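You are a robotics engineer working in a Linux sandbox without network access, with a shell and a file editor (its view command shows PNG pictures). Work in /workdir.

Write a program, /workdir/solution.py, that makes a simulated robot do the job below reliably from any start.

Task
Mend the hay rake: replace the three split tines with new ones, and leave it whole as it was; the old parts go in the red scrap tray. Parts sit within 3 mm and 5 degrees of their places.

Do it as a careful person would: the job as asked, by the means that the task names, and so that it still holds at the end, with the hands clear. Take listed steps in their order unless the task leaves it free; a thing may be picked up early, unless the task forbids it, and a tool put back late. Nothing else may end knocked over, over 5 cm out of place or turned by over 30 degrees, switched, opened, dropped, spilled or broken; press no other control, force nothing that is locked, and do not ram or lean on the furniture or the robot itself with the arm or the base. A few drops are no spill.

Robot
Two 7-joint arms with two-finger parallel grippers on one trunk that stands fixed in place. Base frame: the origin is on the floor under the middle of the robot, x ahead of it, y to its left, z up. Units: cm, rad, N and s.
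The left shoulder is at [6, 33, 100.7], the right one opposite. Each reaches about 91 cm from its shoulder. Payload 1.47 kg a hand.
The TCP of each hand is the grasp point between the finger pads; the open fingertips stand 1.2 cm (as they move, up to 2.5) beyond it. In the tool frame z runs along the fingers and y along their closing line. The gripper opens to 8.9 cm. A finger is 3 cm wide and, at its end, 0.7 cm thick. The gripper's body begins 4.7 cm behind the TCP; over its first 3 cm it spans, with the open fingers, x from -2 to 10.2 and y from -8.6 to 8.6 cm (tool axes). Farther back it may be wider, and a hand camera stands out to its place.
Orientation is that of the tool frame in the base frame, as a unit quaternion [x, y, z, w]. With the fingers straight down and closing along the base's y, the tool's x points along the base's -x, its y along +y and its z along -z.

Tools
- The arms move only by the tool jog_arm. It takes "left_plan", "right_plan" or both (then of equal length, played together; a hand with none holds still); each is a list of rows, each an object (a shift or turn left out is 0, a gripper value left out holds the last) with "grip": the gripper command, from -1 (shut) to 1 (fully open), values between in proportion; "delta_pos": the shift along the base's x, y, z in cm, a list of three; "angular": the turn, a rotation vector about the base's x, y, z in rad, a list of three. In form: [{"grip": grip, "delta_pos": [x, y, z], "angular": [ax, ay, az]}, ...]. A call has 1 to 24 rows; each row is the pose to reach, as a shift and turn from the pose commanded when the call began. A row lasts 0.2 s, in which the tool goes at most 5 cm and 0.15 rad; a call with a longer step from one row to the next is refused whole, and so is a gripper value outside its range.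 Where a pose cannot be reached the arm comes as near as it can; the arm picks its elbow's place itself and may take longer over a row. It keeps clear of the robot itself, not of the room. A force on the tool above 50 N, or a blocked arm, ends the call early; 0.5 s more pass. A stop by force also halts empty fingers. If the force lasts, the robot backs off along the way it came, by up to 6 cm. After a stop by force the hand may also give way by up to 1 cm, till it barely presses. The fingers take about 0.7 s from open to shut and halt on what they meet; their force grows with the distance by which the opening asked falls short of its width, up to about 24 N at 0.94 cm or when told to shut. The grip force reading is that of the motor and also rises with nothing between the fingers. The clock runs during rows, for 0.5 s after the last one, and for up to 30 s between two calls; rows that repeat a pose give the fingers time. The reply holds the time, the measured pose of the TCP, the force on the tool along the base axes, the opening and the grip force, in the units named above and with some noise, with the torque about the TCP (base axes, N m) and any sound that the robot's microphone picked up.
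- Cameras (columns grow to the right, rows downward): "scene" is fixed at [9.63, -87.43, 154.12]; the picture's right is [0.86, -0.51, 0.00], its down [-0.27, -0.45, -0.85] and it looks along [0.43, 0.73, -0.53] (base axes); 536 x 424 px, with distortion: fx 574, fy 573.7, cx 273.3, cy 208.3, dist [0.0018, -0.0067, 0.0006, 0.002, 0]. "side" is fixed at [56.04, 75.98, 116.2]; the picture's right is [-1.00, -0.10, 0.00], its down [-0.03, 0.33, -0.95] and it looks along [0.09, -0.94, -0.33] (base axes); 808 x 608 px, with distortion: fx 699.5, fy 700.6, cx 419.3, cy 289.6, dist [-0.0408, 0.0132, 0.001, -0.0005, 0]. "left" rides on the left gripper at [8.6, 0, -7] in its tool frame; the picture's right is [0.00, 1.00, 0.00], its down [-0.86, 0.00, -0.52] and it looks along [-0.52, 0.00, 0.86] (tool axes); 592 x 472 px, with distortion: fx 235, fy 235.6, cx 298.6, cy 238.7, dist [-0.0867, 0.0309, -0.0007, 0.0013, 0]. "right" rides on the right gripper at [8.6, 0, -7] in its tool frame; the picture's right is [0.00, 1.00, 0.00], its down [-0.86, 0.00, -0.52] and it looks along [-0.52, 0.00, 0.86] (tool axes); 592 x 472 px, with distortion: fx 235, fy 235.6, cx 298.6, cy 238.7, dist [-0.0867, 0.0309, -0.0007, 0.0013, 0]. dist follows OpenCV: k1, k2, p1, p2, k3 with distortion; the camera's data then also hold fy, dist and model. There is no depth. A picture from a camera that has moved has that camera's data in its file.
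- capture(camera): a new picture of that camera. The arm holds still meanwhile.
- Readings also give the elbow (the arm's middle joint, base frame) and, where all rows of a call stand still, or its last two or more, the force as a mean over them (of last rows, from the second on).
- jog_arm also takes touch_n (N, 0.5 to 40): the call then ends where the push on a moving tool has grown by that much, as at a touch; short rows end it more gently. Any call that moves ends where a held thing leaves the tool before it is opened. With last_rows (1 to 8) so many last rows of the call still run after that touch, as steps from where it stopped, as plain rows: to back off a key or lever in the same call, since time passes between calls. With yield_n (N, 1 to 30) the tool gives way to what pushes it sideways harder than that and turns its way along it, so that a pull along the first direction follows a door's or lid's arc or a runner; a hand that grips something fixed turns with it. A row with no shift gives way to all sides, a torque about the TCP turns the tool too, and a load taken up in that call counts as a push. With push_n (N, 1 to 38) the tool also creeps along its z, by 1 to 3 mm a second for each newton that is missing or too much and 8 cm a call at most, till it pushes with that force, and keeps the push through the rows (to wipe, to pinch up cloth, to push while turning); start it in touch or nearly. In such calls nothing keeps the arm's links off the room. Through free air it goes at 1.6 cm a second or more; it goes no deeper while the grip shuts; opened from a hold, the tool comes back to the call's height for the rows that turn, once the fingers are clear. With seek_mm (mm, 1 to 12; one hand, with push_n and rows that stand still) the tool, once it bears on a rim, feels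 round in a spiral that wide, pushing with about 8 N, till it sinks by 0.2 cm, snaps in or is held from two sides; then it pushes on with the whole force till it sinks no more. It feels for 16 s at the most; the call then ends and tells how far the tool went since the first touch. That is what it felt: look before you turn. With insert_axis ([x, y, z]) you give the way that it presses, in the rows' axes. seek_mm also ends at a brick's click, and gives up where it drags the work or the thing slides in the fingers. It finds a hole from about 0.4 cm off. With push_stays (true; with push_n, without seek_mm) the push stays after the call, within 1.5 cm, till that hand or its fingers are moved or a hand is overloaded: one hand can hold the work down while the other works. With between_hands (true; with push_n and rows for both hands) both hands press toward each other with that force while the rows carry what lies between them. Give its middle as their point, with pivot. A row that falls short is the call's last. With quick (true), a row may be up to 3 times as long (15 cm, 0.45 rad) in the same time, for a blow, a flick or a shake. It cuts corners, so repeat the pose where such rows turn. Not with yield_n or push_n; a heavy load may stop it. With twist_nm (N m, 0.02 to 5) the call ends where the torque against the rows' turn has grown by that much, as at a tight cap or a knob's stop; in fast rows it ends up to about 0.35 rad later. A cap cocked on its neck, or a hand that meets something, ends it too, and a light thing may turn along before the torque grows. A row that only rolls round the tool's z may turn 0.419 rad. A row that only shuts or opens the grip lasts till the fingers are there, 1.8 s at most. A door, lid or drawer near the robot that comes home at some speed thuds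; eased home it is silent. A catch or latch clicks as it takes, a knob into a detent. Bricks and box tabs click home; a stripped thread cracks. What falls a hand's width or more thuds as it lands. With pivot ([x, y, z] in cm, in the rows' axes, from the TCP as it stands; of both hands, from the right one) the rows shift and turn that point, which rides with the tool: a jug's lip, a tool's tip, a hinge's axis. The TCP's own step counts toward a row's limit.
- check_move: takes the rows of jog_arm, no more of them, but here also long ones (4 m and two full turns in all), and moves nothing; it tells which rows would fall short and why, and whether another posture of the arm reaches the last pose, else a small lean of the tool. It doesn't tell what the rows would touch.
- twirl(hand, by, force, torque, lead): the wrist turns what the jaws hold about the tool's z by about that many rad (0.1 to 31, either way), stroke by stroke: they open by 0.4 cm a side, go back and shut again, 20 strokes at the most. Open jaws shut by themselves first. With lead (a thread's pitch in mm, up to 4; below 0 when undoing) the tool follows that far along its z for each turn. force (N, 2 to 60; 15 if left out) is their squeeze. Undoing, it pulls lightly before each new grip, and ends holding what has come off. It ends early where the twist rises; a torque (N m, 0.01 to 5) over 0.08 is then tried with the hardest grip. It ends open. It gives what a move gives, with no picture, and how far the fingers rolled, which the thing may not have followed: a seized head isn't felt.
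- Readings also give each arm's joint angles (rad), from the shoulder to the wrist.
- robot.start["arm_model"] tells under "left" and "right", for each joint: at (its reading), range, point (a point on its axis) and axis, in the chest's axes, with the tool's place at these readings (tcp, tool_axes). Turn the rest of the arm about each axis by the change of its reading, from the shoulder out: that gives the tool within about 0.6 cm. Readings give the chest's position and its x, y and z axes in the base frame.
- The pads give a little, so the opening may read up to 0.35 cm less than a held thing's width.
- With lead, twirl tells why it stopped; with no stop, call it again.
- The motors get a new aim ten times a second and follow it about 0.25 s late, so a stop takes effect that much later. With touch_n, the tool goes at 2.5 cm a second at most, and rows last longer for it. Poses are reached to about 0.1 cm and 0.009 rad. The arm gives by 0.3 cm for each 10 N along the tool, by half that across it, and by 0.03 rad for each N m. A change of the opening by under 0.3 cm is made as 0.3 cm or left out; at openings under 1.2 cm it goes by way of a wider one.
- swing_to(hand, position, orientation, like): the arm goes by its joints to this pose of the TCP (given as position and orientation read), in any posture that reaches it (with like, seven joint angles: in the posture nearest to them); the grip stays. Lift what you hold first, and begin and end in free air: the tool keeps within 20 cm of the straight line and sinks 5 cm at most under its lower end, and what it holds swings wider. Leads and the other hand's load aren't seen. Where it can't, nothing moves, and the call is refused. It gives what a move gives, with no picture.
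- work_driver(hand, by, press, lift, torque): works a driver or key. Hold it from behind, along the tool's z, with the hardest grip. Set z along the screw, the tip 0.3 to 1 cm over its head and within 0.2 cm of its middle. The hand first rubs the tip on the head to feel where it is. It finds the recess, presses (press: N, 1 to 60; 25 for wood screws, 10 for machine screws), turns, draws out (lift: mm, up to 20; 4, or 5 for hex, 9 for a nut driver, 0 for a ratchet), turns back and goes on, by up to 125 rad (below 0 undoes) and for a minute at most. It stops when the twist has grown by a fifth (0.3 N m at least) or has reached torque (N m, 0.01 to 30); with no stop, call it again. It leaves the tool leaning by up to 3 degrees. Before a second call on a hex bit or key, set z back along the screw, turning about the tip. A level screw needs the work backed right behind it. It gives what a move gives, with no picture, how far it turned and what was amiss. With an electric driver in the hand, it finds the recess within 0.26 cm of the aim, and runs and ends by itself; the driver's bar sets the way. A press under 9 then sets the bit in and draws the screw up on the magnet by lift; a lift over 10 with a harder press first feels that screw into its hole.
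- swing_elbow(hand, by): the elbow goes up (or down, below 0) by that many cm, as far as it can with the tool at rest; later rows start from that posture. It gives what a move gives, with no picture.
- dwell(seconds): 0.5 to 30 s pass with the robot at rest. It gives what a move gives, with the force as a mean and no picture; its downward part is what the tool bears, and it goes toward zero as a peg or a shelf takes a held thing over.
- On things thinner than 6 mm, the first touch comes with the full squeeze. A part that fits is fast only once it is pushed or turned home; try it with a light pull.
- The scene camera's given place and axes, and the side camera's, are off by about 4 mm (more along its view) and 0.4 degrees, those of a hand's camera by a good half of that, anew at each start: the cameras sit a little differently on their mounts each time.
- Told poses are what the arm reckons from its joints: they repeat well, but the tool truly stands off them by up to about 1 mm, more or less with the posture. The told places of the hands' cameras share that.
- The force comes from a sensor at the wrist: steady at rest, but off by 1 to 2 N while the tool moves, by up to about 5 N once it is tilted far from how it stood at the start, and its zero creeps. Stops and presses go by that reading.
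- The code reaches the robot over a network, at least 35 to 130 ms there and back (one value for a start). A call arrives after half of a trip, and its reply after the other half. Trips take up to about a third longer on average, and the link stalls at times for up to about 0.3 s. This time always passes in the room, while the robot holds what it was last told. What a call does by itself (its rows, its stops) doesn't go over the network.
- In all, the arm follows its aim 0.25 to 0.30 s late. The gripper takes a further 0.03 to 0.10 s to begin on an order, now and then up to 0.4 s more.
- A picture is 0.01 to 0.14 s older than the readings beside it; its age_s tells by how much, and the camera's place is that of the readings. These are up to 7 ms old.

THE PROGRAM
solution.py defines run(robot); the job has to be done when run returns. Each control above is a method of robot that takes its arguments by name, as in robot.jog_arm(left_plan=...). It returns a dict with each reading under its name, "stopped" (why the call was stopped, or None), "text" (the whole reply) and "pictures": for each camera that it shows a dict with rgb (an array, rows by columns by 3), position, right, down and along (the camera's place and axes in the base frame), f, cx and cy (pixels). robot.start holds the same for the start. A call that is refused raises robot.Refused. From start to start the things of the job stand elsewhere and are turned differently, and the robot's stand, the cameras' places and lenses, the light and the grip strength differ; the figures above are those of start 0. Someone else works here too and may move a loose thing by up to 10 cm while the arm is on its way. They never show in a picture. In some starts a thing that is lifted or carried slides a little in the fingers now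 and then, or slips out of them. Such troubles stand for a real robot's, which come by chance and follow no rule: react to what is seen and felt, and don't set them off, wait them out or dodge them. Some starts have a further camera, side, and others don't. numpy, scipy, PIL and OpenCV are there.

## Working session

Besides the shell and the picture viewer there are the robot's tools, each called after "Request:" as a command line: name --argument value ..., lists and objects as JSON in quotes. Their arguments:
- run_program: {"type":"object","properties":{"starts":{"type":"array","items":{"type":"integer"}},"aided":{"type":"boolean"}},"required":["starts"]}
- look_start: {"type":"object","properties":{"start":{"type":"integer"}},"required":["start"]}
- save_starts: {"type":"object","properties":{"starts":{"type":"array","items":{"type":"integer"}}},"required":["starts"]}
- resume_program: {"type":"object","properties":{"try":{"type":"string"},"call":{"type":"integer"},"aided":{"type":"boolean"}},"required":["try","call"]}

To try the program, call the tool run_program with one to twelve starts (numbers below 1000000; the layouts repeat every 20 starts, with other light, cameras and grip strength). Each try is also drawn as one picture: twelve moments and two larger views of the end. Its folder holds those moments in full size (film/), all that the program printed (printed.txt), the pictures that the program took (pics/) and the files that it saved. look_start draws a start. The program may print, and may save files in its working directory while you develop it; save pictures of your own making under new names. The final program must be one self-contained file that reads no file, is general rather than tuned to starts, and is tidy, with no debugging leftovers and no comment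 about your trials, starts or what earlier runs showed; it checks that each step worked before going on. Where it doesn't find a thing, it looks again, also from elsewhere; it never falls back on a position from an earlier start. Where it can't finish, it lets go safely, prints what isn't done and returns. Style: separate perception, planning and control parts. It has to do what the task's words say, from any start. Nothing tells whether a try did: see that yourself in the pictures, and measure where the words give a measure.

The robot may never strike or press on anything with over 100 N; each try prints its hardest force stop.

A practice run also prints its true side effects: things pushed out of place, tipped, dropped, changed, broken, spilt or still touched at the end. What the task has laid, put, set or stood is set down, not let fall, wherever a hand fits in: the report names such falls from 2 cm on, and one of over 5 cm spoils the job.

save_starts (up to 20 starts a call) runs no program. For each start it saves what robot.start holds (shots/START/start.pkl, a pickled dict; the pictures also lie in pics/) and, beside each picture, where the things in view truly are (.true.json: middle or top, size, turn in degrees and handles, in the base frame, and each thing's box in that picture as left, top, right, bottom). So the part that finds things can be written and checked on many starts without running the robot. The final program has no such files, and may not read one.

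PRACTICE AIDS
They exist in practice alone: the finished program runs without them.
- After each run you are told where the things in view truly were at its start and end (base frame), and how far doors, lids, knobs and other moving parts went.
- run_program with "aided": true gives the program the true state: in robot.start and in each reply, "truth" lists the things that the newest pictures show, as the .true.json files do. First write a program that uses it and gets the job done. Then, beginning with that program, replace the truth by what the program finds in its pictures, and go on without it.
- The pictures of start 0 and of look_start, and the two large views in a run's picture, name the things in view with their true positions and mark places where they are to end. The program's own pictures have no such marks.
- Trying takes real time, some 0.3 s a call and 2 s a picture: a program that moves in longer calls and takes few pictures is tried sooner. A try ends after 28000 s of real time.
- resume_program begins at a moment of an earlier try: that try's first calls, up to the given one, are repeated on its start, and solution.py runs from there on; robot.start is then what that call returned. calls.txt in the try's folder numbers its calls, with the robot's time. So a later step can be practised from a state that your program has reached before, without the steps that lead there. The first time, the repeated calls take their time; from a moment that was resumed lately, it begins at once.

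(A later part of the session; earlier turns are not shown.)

Request:
run_program --starts '[140,141,142,143,144,145,146,147,148,149,150,151]'

```text
start 140: the program ran to its end; ended at 420 s after 261 calls; force stops 0; side effects: none; picture: runs/017_start140/film.png
truly, at the start (base frame, cm): ash tine middle [62.9, 19.7, 82.5], turned -94.0 degrees; ash tine middle [79.2, 21.6, 80.3], turned -78.0 degrees; ash tine middle [62.1, 8.5, 82.5], turned -94.0 degrees; ash tine middle [61.7, 3.0, 82.5], turned -94.0 degrees; ash tine middle [61.3, -2.6, 82.5], turned -94.0 degrees; ash tine middle [80.2, 16.7, 80.3], turned -78.0 degrees; ash tine middle [81.2, 11.8, 80.3], turned -78.0 degrees; ash tine middle [60.0, -19.4, 82.5], turned -94.0 degrees; ash tine middle [59.6, -25.0, 82.5], turned -94.0 degrees; split tine middle [62.5, 14.1, 82.5], turned -94.0 degrees; split tine middle [60.8, -8.2, 82.5], turned -94.0 degrees; split tine middle [60.4, -13.8, 82.5], turned -94.0 degrees; red scrap tray top [74.4, -15.6, 74.4], turned 98.0 degrees
truly, at the end (base frame, cm): ash tine middle [62.9, 19.7, 82.5], turned -94.0 degrees; ash tine middle [60.4, -13.8, 82.5], turned -101.0 degrees; ash tine middle [62.1, 8.5, 82.5], turned -94.0 degrees; ash tine middle [61.7, 3.0, 82.5], turned -94.0 degrees; ash tine middle [61.3, -2.6, 82.5], turned -94.0 degrees; ash tine middle [60.8, -8.2, 82.5], turned -103.0 degrees; ash tine middle [62.5, 14.1, 82.5], turned -102.0 degrees; ash tine middle [60.0, -19.4, 82.5], turned -94.0 degrees; ash tine middle [59.6, -25.0, 82.5], turned -94.0 degrees; split tine middle [71.7, -15.9, 75.1], turned -172.0 degrees; split tine middle [74.6, -13.1, 75.1], turned 9.0 degrees; split tine middle [77.9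, -12.7, 75.1], turned -3.0 degrees; red scrap tray top [74.4, -15.6, 74.4], turned 98.0 degrees
The rake is mended.

start 141: the program ran to its end; ended at 391 s after 254 calls; force stops 0; side effects: none; picture: runs/017_start141/film.png
truly, at the start (base frame, cm): ash tine middle [53.7, 31.3, 82.5], turned -96.0 degrees; ash tine middle [67.5, 43.1, 80.3], turned -74.0 degrees; ash tine middle [52.6, 20.2, 82.5], turned -96.0 degrees; ash tine middle [52.0, 14.6, 82.5], turned -96.0 degrees; ash tine middle [51.5, 9.0, 82.5], turned -96.0 degrees; ash tine middle [68.9, 38.3, 80.3], turned -74.0 degrees; ash tine middle [70.3, 33.5, 80.3], turned -74.0 degrees; ash tine middle [49.8, -7.7, 82.5], turned -96.0 degrees; ash tine middle [49.2, -13.2, 82.5], turned -96.0 degrees; split tine middle [53.2, 25.8, 82.5], turned -96.0 degrees; split tine middle [50.9, 3.5, 82.5], turned -96.0 degrees; split tine middle [50.4, -2.1, 82.5], turned -96.0 degrees; red scrap tray top [59.9, -22.0, 74.4], turned -96.0 degrees; red scrap tray middle [59.9, -22.0, 75.5], turned -96.0 degrees
truly, at the end (base frame, cm): ash tine middle [53.7, 31.3, 82.5], turned -96.0 degrees; ash tine middle [53.2, 25.8, 82.5], turned -103.0 degrees; ash tine middle [52.6, 20.2, 82.5], turned -96.0 degrees; ash tine middle [52.0, 14.6, 82.5], turned -96.0 degrees; ash tine middle [51.5, 9.0, 82.5], turned -96.0 degrees; ash tine middle [50.4, -2.1, 82.5], turned -76.0 degrees; ash tine middle [50.9, 3.5, 82.5], turned -108.0 degrees; ash tine middle [49.8, -7.7, 82.5], turned -96.0 degrees; ash tine middle [49.2, -13.2, 82.5], turned -96.0 degrees; split tine middle [58.7, -24.3, 75.1], turned 173.0 degrees; split tine middle [57.6, -19.2, 75.1], turned 171.0 degrees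; split tine middle [62.6, -19.7, 75.1], turned 173.0 degrees; red scrap tray top [60.0, -21.9, 74.4], turned -96.0 degrees
The rake is mended.

start 142: the program ran to its end; ended at 362 s after 238 calls; force stops 0; side effects: none; picture: runs/017_start142/film.png
truly, at the start (base frame, cm): ash tine middle [48.0, 31.7, 82.5], turned -85.0 degrees; ash tine middle [61.9, 46.4, 80.3], turned -77.0 degrees; ash tine middle [49.0, 20.5, 82.5], turned -85.0 degrees; ash tine middle [49.5, 15.0, 82.5], turned -85.0 degrees; ash tine middle [50.0, 9.4, 82.5], turned -85.0 degrees; ash tine middle [63.1, 41.5, 80.3], turned -77.0 degrees; ash tine middle [64.2, 36.7, 80.3], turned -77.0 degrees; ash tine middle [51.5, -7.4, 82.5], turned -85.0 degrees; ash tine middle [52.0, -12.9, 82.5], turned -85.0 degrees; split tine middle [48.5, 26.1, 82.5], turned -85.0 degrees; split tine middle [50.5, 3.8, 82.5], turned -85.0 degrees; split tine middle [51.0, -1.8, 82.5], turned -85.0 degrees; red scrap tray top [64.1, -19.5, 74.4], turned -85.0 degrees; tine block middle [63.1, 41.5, 75.5], turned -77.0 degrees
truly, at the end (base frame, cm): ash tine middle [48.0, 31.7, 82.5], turned -85.0 degrees; ash tine middle [48.5, 26.1, 82.5], turned -98.0 degrees; ash tine middle [49.0, 20.5, 82.5], turned -85.0 degrees; ash tine middle [49.5, 15.0, 82.5], turned -85.0 degrees; ash tine middle [50.0, 9.4, 82.5], turned -85.0 degrees; ash tine middle [50.5, 3.8, 82.5], turned -89.0 degrees; ash tine middle [51.0, -1.8, 82.5], turned -78.0 degrees; ash tine middle [51.5, -7.4, 82.5], turned -85.0 degrees; ash tine middle [52.0, -12.9, 82.5], turned -85.0 degrees; split tine middle [64.9, -21.8, 75.1], turned -175.0 degrees; split tine middle [61.6, -17.1, 75.1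], turned -176.0 degrees; split tine middle [66.7, -16.6, 75.1], turned -175.0 degrees; red scrap tray top [64.1, -19.5, 74.4], turned -85.0 degrees; tine block middle [63.1, 41.5, 75.5], turned -77.0 degrees
The rake is mended.

start 143: the program ran to its end; ended at 385 s after 248 calls; force stops 0; side effects: none; picture: runs/017_start143/film.png
truly, at the start (base frame, cm): ash tine middle [49.0, 37.7, 82.5], turned -89.0 degrees; ash tine middle [67.3, 44.8, 80.3], turned -99.0 degrees; ash tine middle [49.1, 26.5, 82.5], turned -89.0 degrees; ash tine middle [49.2, 20.9, 82.5], turned -89.0 degrees; ash tine middle [49.3, 15.3, 82.5], turned -89.0 degrees; ash tine middle [66.6, 39.8, 80.3], turned -99.0 degrees; ash tine middle [65.8, 34.9, 80.3], turned -99.0 degrees; ash tine middle [49.6, -1.5, 82.5], turned -89.0 degrees; ash tine middle [49.6, -7.1, 82.5], turned -89.0 degrees; split tine middle [49.1, 32.1, 82.5], turned -89.0 degrees; split tine middle [49.4, 9.7, 82.5], turned -89.0 degrees; split tine middle [49.5, 4.1, 82.5], turned -89.0 degrees; red scrap tray top [61.3, -14.5, 74.4], turned -89.0 degrees; red scrap tray middle [61.3, -14.5, 75.5], turned -89.0 degrees; tine block middle [66.6, 39.8, 75.5], turned -99.0 degrees; hay rake leaflet middle [82.0, 3.1, 87.3], turned -85.0 degrees
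truly, at the end (base frame, cm): ash tine middle [49.0, 37.7, 82.5], turned -89.0 degrees; ash tine middle [49.5, 4.1, 82.5], turned -113.0 degrees; ash tine middle [49.1, 26.5, 82.5], turned -89.0 degrees; ash tine middle [49.2, 20.9, 82.5], turned -89.0 degrees; ash tine middle [49.3, 15.3, 82.5], turned -89.0 degrees; ash tine middle [49.4, 9.7, 82.5], turned -103.0 degrees; ash tine middle [49.1, 32.1, 82.5], turned -100.0 degrees; ash tine middle [49.6, -1.5, 82.5], turned -89.0 degrees; ash tine middle [49.6, -7.1, 82.5], turned -89.0 degrees; split tine middle [61.4, -16.9, 75.1], turned 180.0 degrees; split tine middle [58.9, -12.2, 75.1], turned 180.0 degrees; split tine middle [64.0, -12.0, 75.1], turned -177.0 degrees; red scrap tray top [61.3, -14.5, 74.4], turned -89.0 degrees; tine block middle [66.5, 39.8, 75.5], turned -99.0 degrees
The rake is mended.

start 144: the program ran to its end; ended at 366 s after 245 calls; force stops 0; side effects: none; picture: runs/017_start144/film.png
truly, at the start (base frame, cm): ash tine middle [45.9, 24.7, 82.5], turned -93.0 degrees; ash tine middle [53.8, 40.9, 80.3], turned -75.0 degrees; ash tine middle [45.4, 13.6, 82.5], turned -93.0 degrees; ash tine middle [45.1, 8.0, 82.5], turned -93.0 degrees; ash tine middle [44.8, 2.4, 82.5], turned -93.0 degrees; ash tine middle [55.1, 36.1, 80.3], turned -75.0 degrees; ash tine middle [56.4, 31.3, 80.3], turned -75.0 degrees; ash tine middle [44.1, -14.4, 82.5], turned -93.0 degrees; ash tine middle [43.8, -20.0, 82.5], turned -93.0 degrees; split tine middle [45.6, 19.1, 82.5], turned -93.0 degrees; split tine middle [44.6, -3.2, 82.5], turned -93.0 degrees; split tine middle [44.3, -8.8, 82.5], turned -93.0 degrees; red scrap tray top [54.9, -28.1, 74.4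], turned -93.0 degrees; red scrap tray middle [54.9, -28.1, 75.5], turned -93.0 degrees; tine block middle [55.1, 36.1, 75.5], turned -75.0 degrees; hay rake leaflet middle [77.5, -0.1, 87.3], turned -100.0 degrees
truly, at the end (base frame, cm): ash tine middle [45.9, 24.7, 82.5], turned -93.0 degrees; ash tine middle [45.6, 19.1, 82.5], turned -93.0 degrees; ash tine middle [45.4, 13.6, 82.5], turned -93.0 degrees; ash tine middle [45.1, 8.0, 82.5], turned -93.0 degrees; ash tine middle [44.8, 2.4, 82.5], turned -93.0 degrees; ash tine middle [44.6, -3.2, 82.5], turned -102.0 degrees; ash tine middle [44.3, -8.8, 82.5], turned -79.0 degrees; ash tine middle [44.1, -14.4, 82.5], turned -93.0 degrees; ash tine middle [43.8, -20.0, 82.5], turned -93.0 degrees; split tine middle [55.3, -30.5, 75.1], turned 179.0 degrees; split tine middle [57.8, -25.8, 75.1], turned 177.0 degrees; split tine middle [52.6, -25.5, 75.1], turned 178.0 degrees; red scrap tray top [54.9, -28.1, 74.4], turned -93.0 degrees; tine block middle [55.1, 36.1, 75.5], turned -75.0 degrees; red scrap tray middle [54.9, -28.1, 75.5], turned -93.0 degrees
The rake is mended.

start 145: the program ran to its end; ended at 378 s after 257 calls; force stops 0; side effects: none; picture: runs/017_start145/film.png
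truly, at the start (base frame, cm): ash tine middle [49.9, 33.1, 82.5], turned -92.0 degrees; ash tine middle [56.8, 44.6, 80.3], turned -61.0 degrees; ash tine middle [49.5, 21.9, 82.5], turned -92.0 degrees; ash tine middle [49.3, 16.3, 82.5], turned -92.0 degrees; ash tine middle [49.1, 10.7, 82.5], turned -92.0 degrees; ash tine middle [59.2, 40.2, 80.3], turned -61.0 degrees; ash tine middle [61.5, 35.8, 80.3], turned -61.0 degrees; ash tine middle [48.4, -6.0, 82.5], turned -92.0 degrees; ash tine middle [48.2, -11.6, 82.5], turned -92.0 degrees; split tine middle [49.7, 27.5, 82.5], turned -92.0 degrees; split tine middle [48.9, 5.1, 82.5], turned -92.0 degrees; split tine middle [48.7, -0.5, 82.5], turned -92.0 degrees; red scrap tray top [59.5, -19.7, 74.4], turned -92.0 degrees; red scrap tray middle [59.5, -19.7, 75.5], turned -92.0 degrees; tine block middle [59.2, 40.2, 75.5], turned -61.0 degrees
truly, at the end (base frame, cm): ash tine middle [49.9, 33.1, 82.5], turned -92.0 degrees; ash tine middle [49.7, 27.5, 82.5], turned -102.0 degrees; ash tine middle [49.5, 21.9, 82.5], turned -92.0 degrees; ash tine middle [49.3, 16.3, 82.5], turned -92.0 degrees; ash tine middle [49.1, 10.7, 82.5], turned -92.0 degrees; ash tine middle [48.9, 5.1, 82.5], turned -93.0 degrees; ash tine middle [48.7, -0.5, 82.5], turned -73.0 degrees; ash tine middle [48.4, -6.0, 82.5], turned -92.0 degrees; ash tine middle [48.2, -11.6, 82.5], turned -92.0 degrees; split tine middle [58.7, -22.1, 75.1], turned 177.0 degrees; split tine middle [56.3, -17.2, 75.1], turned 177.0 degrees; split tine middle [62.5, -17.1, 75.1], turned 179.0 degrees; red scrap tray top [59.5, -19.7, 74.4], turned -92.0 degrees; tine block middle [59.2, 40.2, 75.5], turned -62.0 degrees
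The rake is mended.

start 146: the program ran to its end; ended at 354 s after 237 calls; force stops 0; side effects: none; picture: runs/017_start146/film.png
truly, at the start (base frame, cm): ash tine middle [48.2, 28.5, 82.5], turned -87.0 degrees; ash tine middle [56.1, 34.8, 80.3], turned -50.0 degrees; ash tine middle [48.8, 17.3, 82.5], turned -87.0 degrees; ash tine middle [49.1, 11.7, 82.5], turned -87.0 degrees; ash tine middle [49.3, 6.1, 82.5], turned -87.0 degrees; ash tine middle [59.4, 31.0, 80.3], turned -50.0 degrees; ash tine middle [62.6, 27.2, 80.3], turned -50.0 degrees; ash tine middle [50.2, -10.6, 82.5], turned -87.0 degrees; ash tine middle [50.5, -16.2, 82.5], turned -87.0 degrees; split tine middle [48.5, 22.9, 82.5], turned -87.0 degrees; split tine middle [49.6, 0.5, 82.5], turned -87.0 degrees; split tine middle [49.9, -5.1, 82.5], turned -87.0 degrees; red scrap tray top [62.3, -23.3, 74.4], turned -87.0 degrees; tine block middle [59.4, 31.0, 75.5], turned -50.0 degrees; red scrap tray middle [62.3, -23.3, 75.5], turned -87.0 degrees
truly, at the end (base frame, cm): ash tine middle [48.2, 28.5, 82.5], turned -87.0 degrees; ash tine middle [48.5, 22.9, 82.5], turned -85.0 degrees; ash tine middle [48.8, 17.3, 82.5], turned -87.0 degrees; ash tine middle [49.1, 11.7, 82.5], turned -87.0 degrees; ash tine middle [49.3, 6.1, 82.5], turned -87.0 degrees; ash tine middle [49.6, 0.5, 82.5], turned -92.0 degrees; ash tine middle [49.9, -5.1, 82.5], turned -45.0 degrees; ash tine middle [50.2, -10.6, 82.5], turned -87.0 degrees; ash tine middle [50.5, -16.2, 82.5], turned -87.0 degrees; split tine middle [62.3, -25.7, 75.1], turned -175.0 degrees; split tine middle [59.4, -20.9, 75.1], turned -177.0 degrees; split tine middle [64.7, -20.7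, 75.1], turned -180.0 degrees; red scrap tray top [62.3, -23.3, 74.4], turned -87.0 degrees; tine block middle [59.4, 31.0, 75.5], turned -50.0 degrees
The rake is mended.

start 147: the program ran to its end; ended at 369 s after 248 calls; force stops 0; side effects: none; picture: runs/017_start147/film.png
truly, at the start (base frame, cm): ash tine middle [53.1, 22.1, 82.5], turned -96.0 degrees; ash tine middle [62.1, 29.7, 80.3], turned -88.0 degrees; ash tine middle [51.9, 10.9, 82.5], turned -96.0 degrees; ash tine middle [51.2, 5.4, 82.5], turned -96.0 degrees; ash tine middle [50.6, -0.2, 82.5], turned -96.0 degrees; ash tine middle [62.2, 24.7, 80.3], turned -88.0 degrees; ash tine middle [62.4, 19.8, 80.3], turned -88.0 degrees; ash tine middle [48.7, -16.9, 82.5], turned -96.0 degrees; ash tine middle [48.1, -22.4, 82.5], turned -96.0 degrees; split tine middle [52.5, 16.5, 82.5], turned -96.0 degrees; split tine middle [50.0, -5.7, 82.5], turned -96.0 degrees; split tine middle [49.4, -11.3, 82.5], turned -96.0 degrees; red scrap tray top [58.7, -31.3, 74.4], turned -96.0 degrees; tine block middle [62.2, 24.7, 75.5], turned -88.0 degrees; red scrap tray middle [58.7, -31.3, 75.5], turned -96.0 degrees
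truly, at the end (base frame, cm): ash tine middle [53.1, 22.1, 82.5], turned -96.0 degrees; ash tine middle [49.4, -11.3, 82.5], turned -122.0 degrees; ash tine middle [51.9, 10.9, 82.5], turned -96.0 degrees; ash tine middle [51.2, 5.4, 82.5], turned -96.0 degrees; ash tine middle [50.6, -0.2, 82.5], turned -96.0 degrees; ash tine middle [52.5, 16.5, 82.5], turned -109.0 degrees; ash tine middle [50.0, -5.7, 82.5], turned -107.0 degrees; ash tine middle [48.7, -16.9, 82.5], turned -96.0 degrees; ash tine middle [48.1, -22.4, 82.5], turned -96.0 degrees; split tine middle [57.6, -33.8, 75.1], turned 173.0 degrees; split tine middle [62.2, -29.2, 75.1], turned 174.0 degrees; split tine middle [55.8, -28.4, 75.1], turned 173.0 degrees; red scrap tray top [58.8, -31.3, 74.4], turned -96.0 degrees; red scrap tray middle [58.8, -31.3, 75.5], turned -96.0 degrees; tine block middle [62.2, 24.7, 75.5], turned -89.0 degrees
The rake is mended.

start 148: the program ran to its end; ended at 380 s after 251 calls; force stops 0; side effects: none; picture: runs/017_start148/film.png
truly, at the start (base frame, cm): ash tine middle [44.0, 21.6, 82.5], turned -92.0 degrees; ash tine middle [62.3, 21.2, 80.3], turned -76.0 degrees; ash tine middle [43.7, 10.4, 82.5], turned -92.0 degrees; ash tine middle [43.5, 4.8, 82.5], turned -92.0 degrees; ash tine middle [43.4, -0.8, 82.5], turned -92.0 degrees; ash tine middle [63.5, 16.4, 80.3], turned -76.0 degrees; ash tine middle [64.8, 11.6, 80.3], turned -76.0 degrees; ash tine middle [42.9, -17.6, 82.5], turned -92.0 degrees; ash tine middle [42.7, -23.2, 82.5], turned -92.0 degrees; split tine middle [43.8, 16.0, 82.5], turned -92.0 degrees; split tine middle [43.2, -6.4, 82.5], turned -92.0 degrees; split tine middle [43.0,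 -12.0, 82.5], turned -92.0 degrees; red scrap tray top [54.0, -31.1, 74.4], turned -92.0 degrees; tine block middle [63.5, 16.4, 75.5], turned -76.0 degrees; red scrap tray middle [54.0, -31.1, 75.5], turned -92.0 degrees
truly, at the end (base frame, cm): ash tine middle [44.0, 21.6, 82.5], turned -92.0 degrees; ash tine middle [43.8, 16.0, 82.5], turned -99.0 degrees; ash tine middle [43.7, 10.4, 82.5], turned -92.0 degrees; ash tine middle [43.5, 4.8, 82.5], turned -92.0 degrees; ash tine middle [43.4, -0.8, 82.5], turned -92.0 degrees; ash tine middle [43.2, -6.4, 82.5], turned -100.0 degrees; ash tine middle [43.0, -12.0, 82.5], turned -55.0 degrees; ash tine middle [42.9, -17.6, 82.5], turned -92.0 degrees; ash tine middle [42.7, -23.2, 82.5], turned -92.0 degrees; split tine middle [54.6, -33.6, 75.1], turned 180.0 degrees; split tine middle [56.6, -28.7, 75.1], turned 179.0 degrees; split tine middle [51.7, -28.5, 75.1], turned 178.0 degrees; red scrap tray top [54.0, -31.1, 74.4], turned -92.0 degrees; red scrap tray middle [54.0, -31.1, 75.5], turned -92.0 degrees
The rake is mended.

start 149: the program ran to its end; ended at 359 s after 247 calls; force stops 0; side effects: none; picture: runs/017_start149/film.png
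truly, at the start (base frame, cm): ash tine middle [46.0, 29.0, 82.5], turned -86.0 degrees; ash tine middle [60.0, 44.5, 80.3], turned -113.0 degrees; ash tine middle [46.8, 17.8, 82.5], turned -86.0 degrees; ash tine middle [47.3, 12.2, 82.5], turned -86.0 degrees; ash tine middle [47.7, 6.6, 82.5], turned -86.0 degrees; ash tine middle [58.0, 39.9, 80.3], turned -113.0 degrees; ash tine middle [56.0, 35.4, 80.3], turned -113.0 degrees; ash tine middle [49.0, -10.1, 82.5], turned -86.0 degrees; ash tine middle [49.4, -15.7, 82.5], turned -86.0 degrees; split tine middle [46.4, 23.4, 82.5], turned -86.0 degrees; split tine middle [48.1, 1.1, 82.5], turned -86.0 degrees; split tine middle [48.6, -4.5, 82.5], turned -86.0 degrees; red scrap tray top [61.5, -22.4, 74.4], turned -86.0 degrees; red scrap tray middle [61.5, -22.4, 75.5], turned -86.0 degrees; tine block middle [58.0, 39.9, 75.5], turned -113.0 degrees; hay rake leaflet middle [80.3, 9.0, 87.3], turned -78.0 degrees
truly, at the end (base frame, cm): ash tine middle [46.0, 29.0, 82.5], turned -86.0 degrees; ash tine middle [48.1, 1.1, 82.5], turned -123.0 degrees; ash tine middle [46.8, 17.8, 82.5], turned -86.0 degrees; ash tine middle [47.3, 12.2, 82.5], turned -86.0 degrees; ash tine middle [47.7, 6.6, 82.5], turned -86.0 degrees; ash tine middle [46.4, 23.4, 82.5], turned -115.0 degrees; ash tine middle [48.6, -4.5, 82.5], turned -128.0 degrees; ash tine middle [49.0, -10.1, 82.5], turned -86.0 degrees; ash tine middle [49.4, -15.7, 82.5], turned -86.0 degrees; split tine middle [61.9, -24.8, 75.1], turned -176.0 degrees; split tine middle [59.0, -20.0, 75.1], turned -175.0 degrees; split tine middle [64.1, -19.7, 75.1], turned -176.0 degrees; red scrap tray top [61.5, -22.4, 74.4], turned -86.0 degrees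; tine block middle [58.0, 40.0, 75.5], turned -113.0 degrees
The rake is mended.

start 150: the program ran to its end; ended at 402 s after 266 calls; force stops 0; side effects: none; picture: runs/017_start150/film.png
truly, at the start (base frame, cm): ash tine middle [54.5, 30.2, 82.5], turned -87.0 degrees; ash tine middle [69.4, 28.8, 80.3], turned -68.0 degrees; ash tine middle [55.1, 19.0, 82.5], turned -87.0 degrees; ash tine middle [55.4, 13.4, 82.5], turned -87.0 degrees; ash tine middle [55.7, 7.9, 82.5], turned -87.0 degrees; ash tine middle [71.3, 24.1, 80.3], turned -68.0 degrees; ash tine middle [73.2, 19.5, 80.3], turned -68.0 degrees; ash tine middle [56.7, -8.9, 82.5], turned -87.0 degrees; ash tine middle [57.0, -14.5, 82.5], turned -87.0 degrees; split tine middle [54.8, 24.6, 82.5], turned -87.0 degrees; split tine middle [56.1, 2.3, 82.5], turned -87.0 degrees; split tine middle [56.4, -3.3, 82.5], turned -87.0 degrees; red scrap tray top [68.8, -21.5, 74.4], turned -87.0 degrees; red scrap tray middle [68.8, -21.5, 75.5], turned -87.0 degrees
truly, at the end (base frame, cm): ash tine middle [54.5, 30.2, 82.5], turned -87.0 degrees; ash tine middle [54.8, 24.6, 82.5], turned -94.0 degrees; ash tine middle [55.1, 19.0, 82.5], turned -87.0 degrees; ash tine middle [55.4, 13.4, 82.5], turned -87.0 degrees; ash tine middle [55.7, 7.9, 82.5], turned -87.0 degrees; ash tine middle [56.4, -3.3, 82.5], turned -59.0 degrees; ash tine middle [56.1, 2.3, 82.5], turned -87.0 degrees; ash tine middle [56.7, -8.9, 82.5], turned -87.0 degrees; ash tine middle [57.0, -14.5, 82.5], turned -87.0 degrees; split tine middle [68.0, -24.1, 75.1], turned -178.0 degrees; split tine middle [71.8, -18.9, 75.1], turned -177.0 degrees; split tine middle [65.4, -19.1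, 75.1], turned -177.0 degrees; red scrap tray top [68.9, -21.5, 74.4], turned -87.0 degrees
The rake is mended.

start 151: the program ran to its end; ended at 354 s after 244 calls; force stops 0; side effects: none; picture: runs/017_start151/film.png
truly, at the start (base frame, cm): ash tine middle [42.4, 25.3, 82.5], turned -85.0 degrees; ash tine middle [51.0, 41.1, 80.3], turned -89.0 degrees; ash tine middle [43.3, 14.1, 82.5], turned -85.0 degrees; ash tine middle [43.8, 8.5, 82.5], turned -85.0 degrees; ash tine middle [44.2, 3.0, 82.5], turned -85.0 degrees; ash tine middle [51.1, 36.1, 80.3], turned -89.0 degrees; ash tine middle [51.2, 31.1, 80.3], turned -89.0 degrees; ash tine middle [45.6, -13.8, 82.5], turned -85.0 degrees; ash tine middle [46.0, -19.4, 82.5], turned -85.0 degrees; split tine middle [42.8, 19.7, 82.5], turned -85.0 degrees; split tine middle [44.7, -2.6, 82.5], turned -85.0 degrees; split tine middle [45.1, -8.2, 82.5], turned -85.0 degrees; red scrap tray top [58.1, -26.0, 74.4], turned -85.0 degrees; red scrap tray middle [58.1, -26.0, 75.5], turned -85.0 degrees; tine block middle [51.1, 36.1, 75.5], turned -89.0 degrees
truly, at the end (base frame, cm): ash tine middle [42.4, 25.3, 82.5], turned -85.0 degrees; ash tine middle [44.7, -2.6, 82.5], turned -92.0 degrees; ash tine middle [43.3, 14.1, 82.5], turned -85.0 degrees; ash tine middle [43.8, 8.5, 82.5], turned -85.0 degrees; ash tine middle [44.2, 3.0, 82.5], turned -85.0 degrees; ash tine middle [42.8, 19.7, 82.5], turned -92.0 degrees; ash tine middle [45.1, -8.2, 82.5], turned -102.0 degrees; ash tine middle [45.6, -13.8, 82.5], turned -85.0 degrees; ash tine middle [46.0, -19.4, 82.5], turned -85.0 degrees; split tine middle [57.9, -28.4, 75.1], turned -175.0 degrees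; split tine middle [61.1, -23.1, 75.1], turned -176.0 degrees; split tine middle [54.6, -23.8, 75.1], turned -176.0 degrees; red scrap tray top [58.2, -26.0, 74.4], turned -85.0 degrees; tine block middle [51.1, 36.1, 75.5], turned -89.0 degrees; red scrap tray middle [58.2, -26.0, 75.5], turned -85.0 degrees
The rake is mended.
```

View /workdir/runs/017_start146/film.png

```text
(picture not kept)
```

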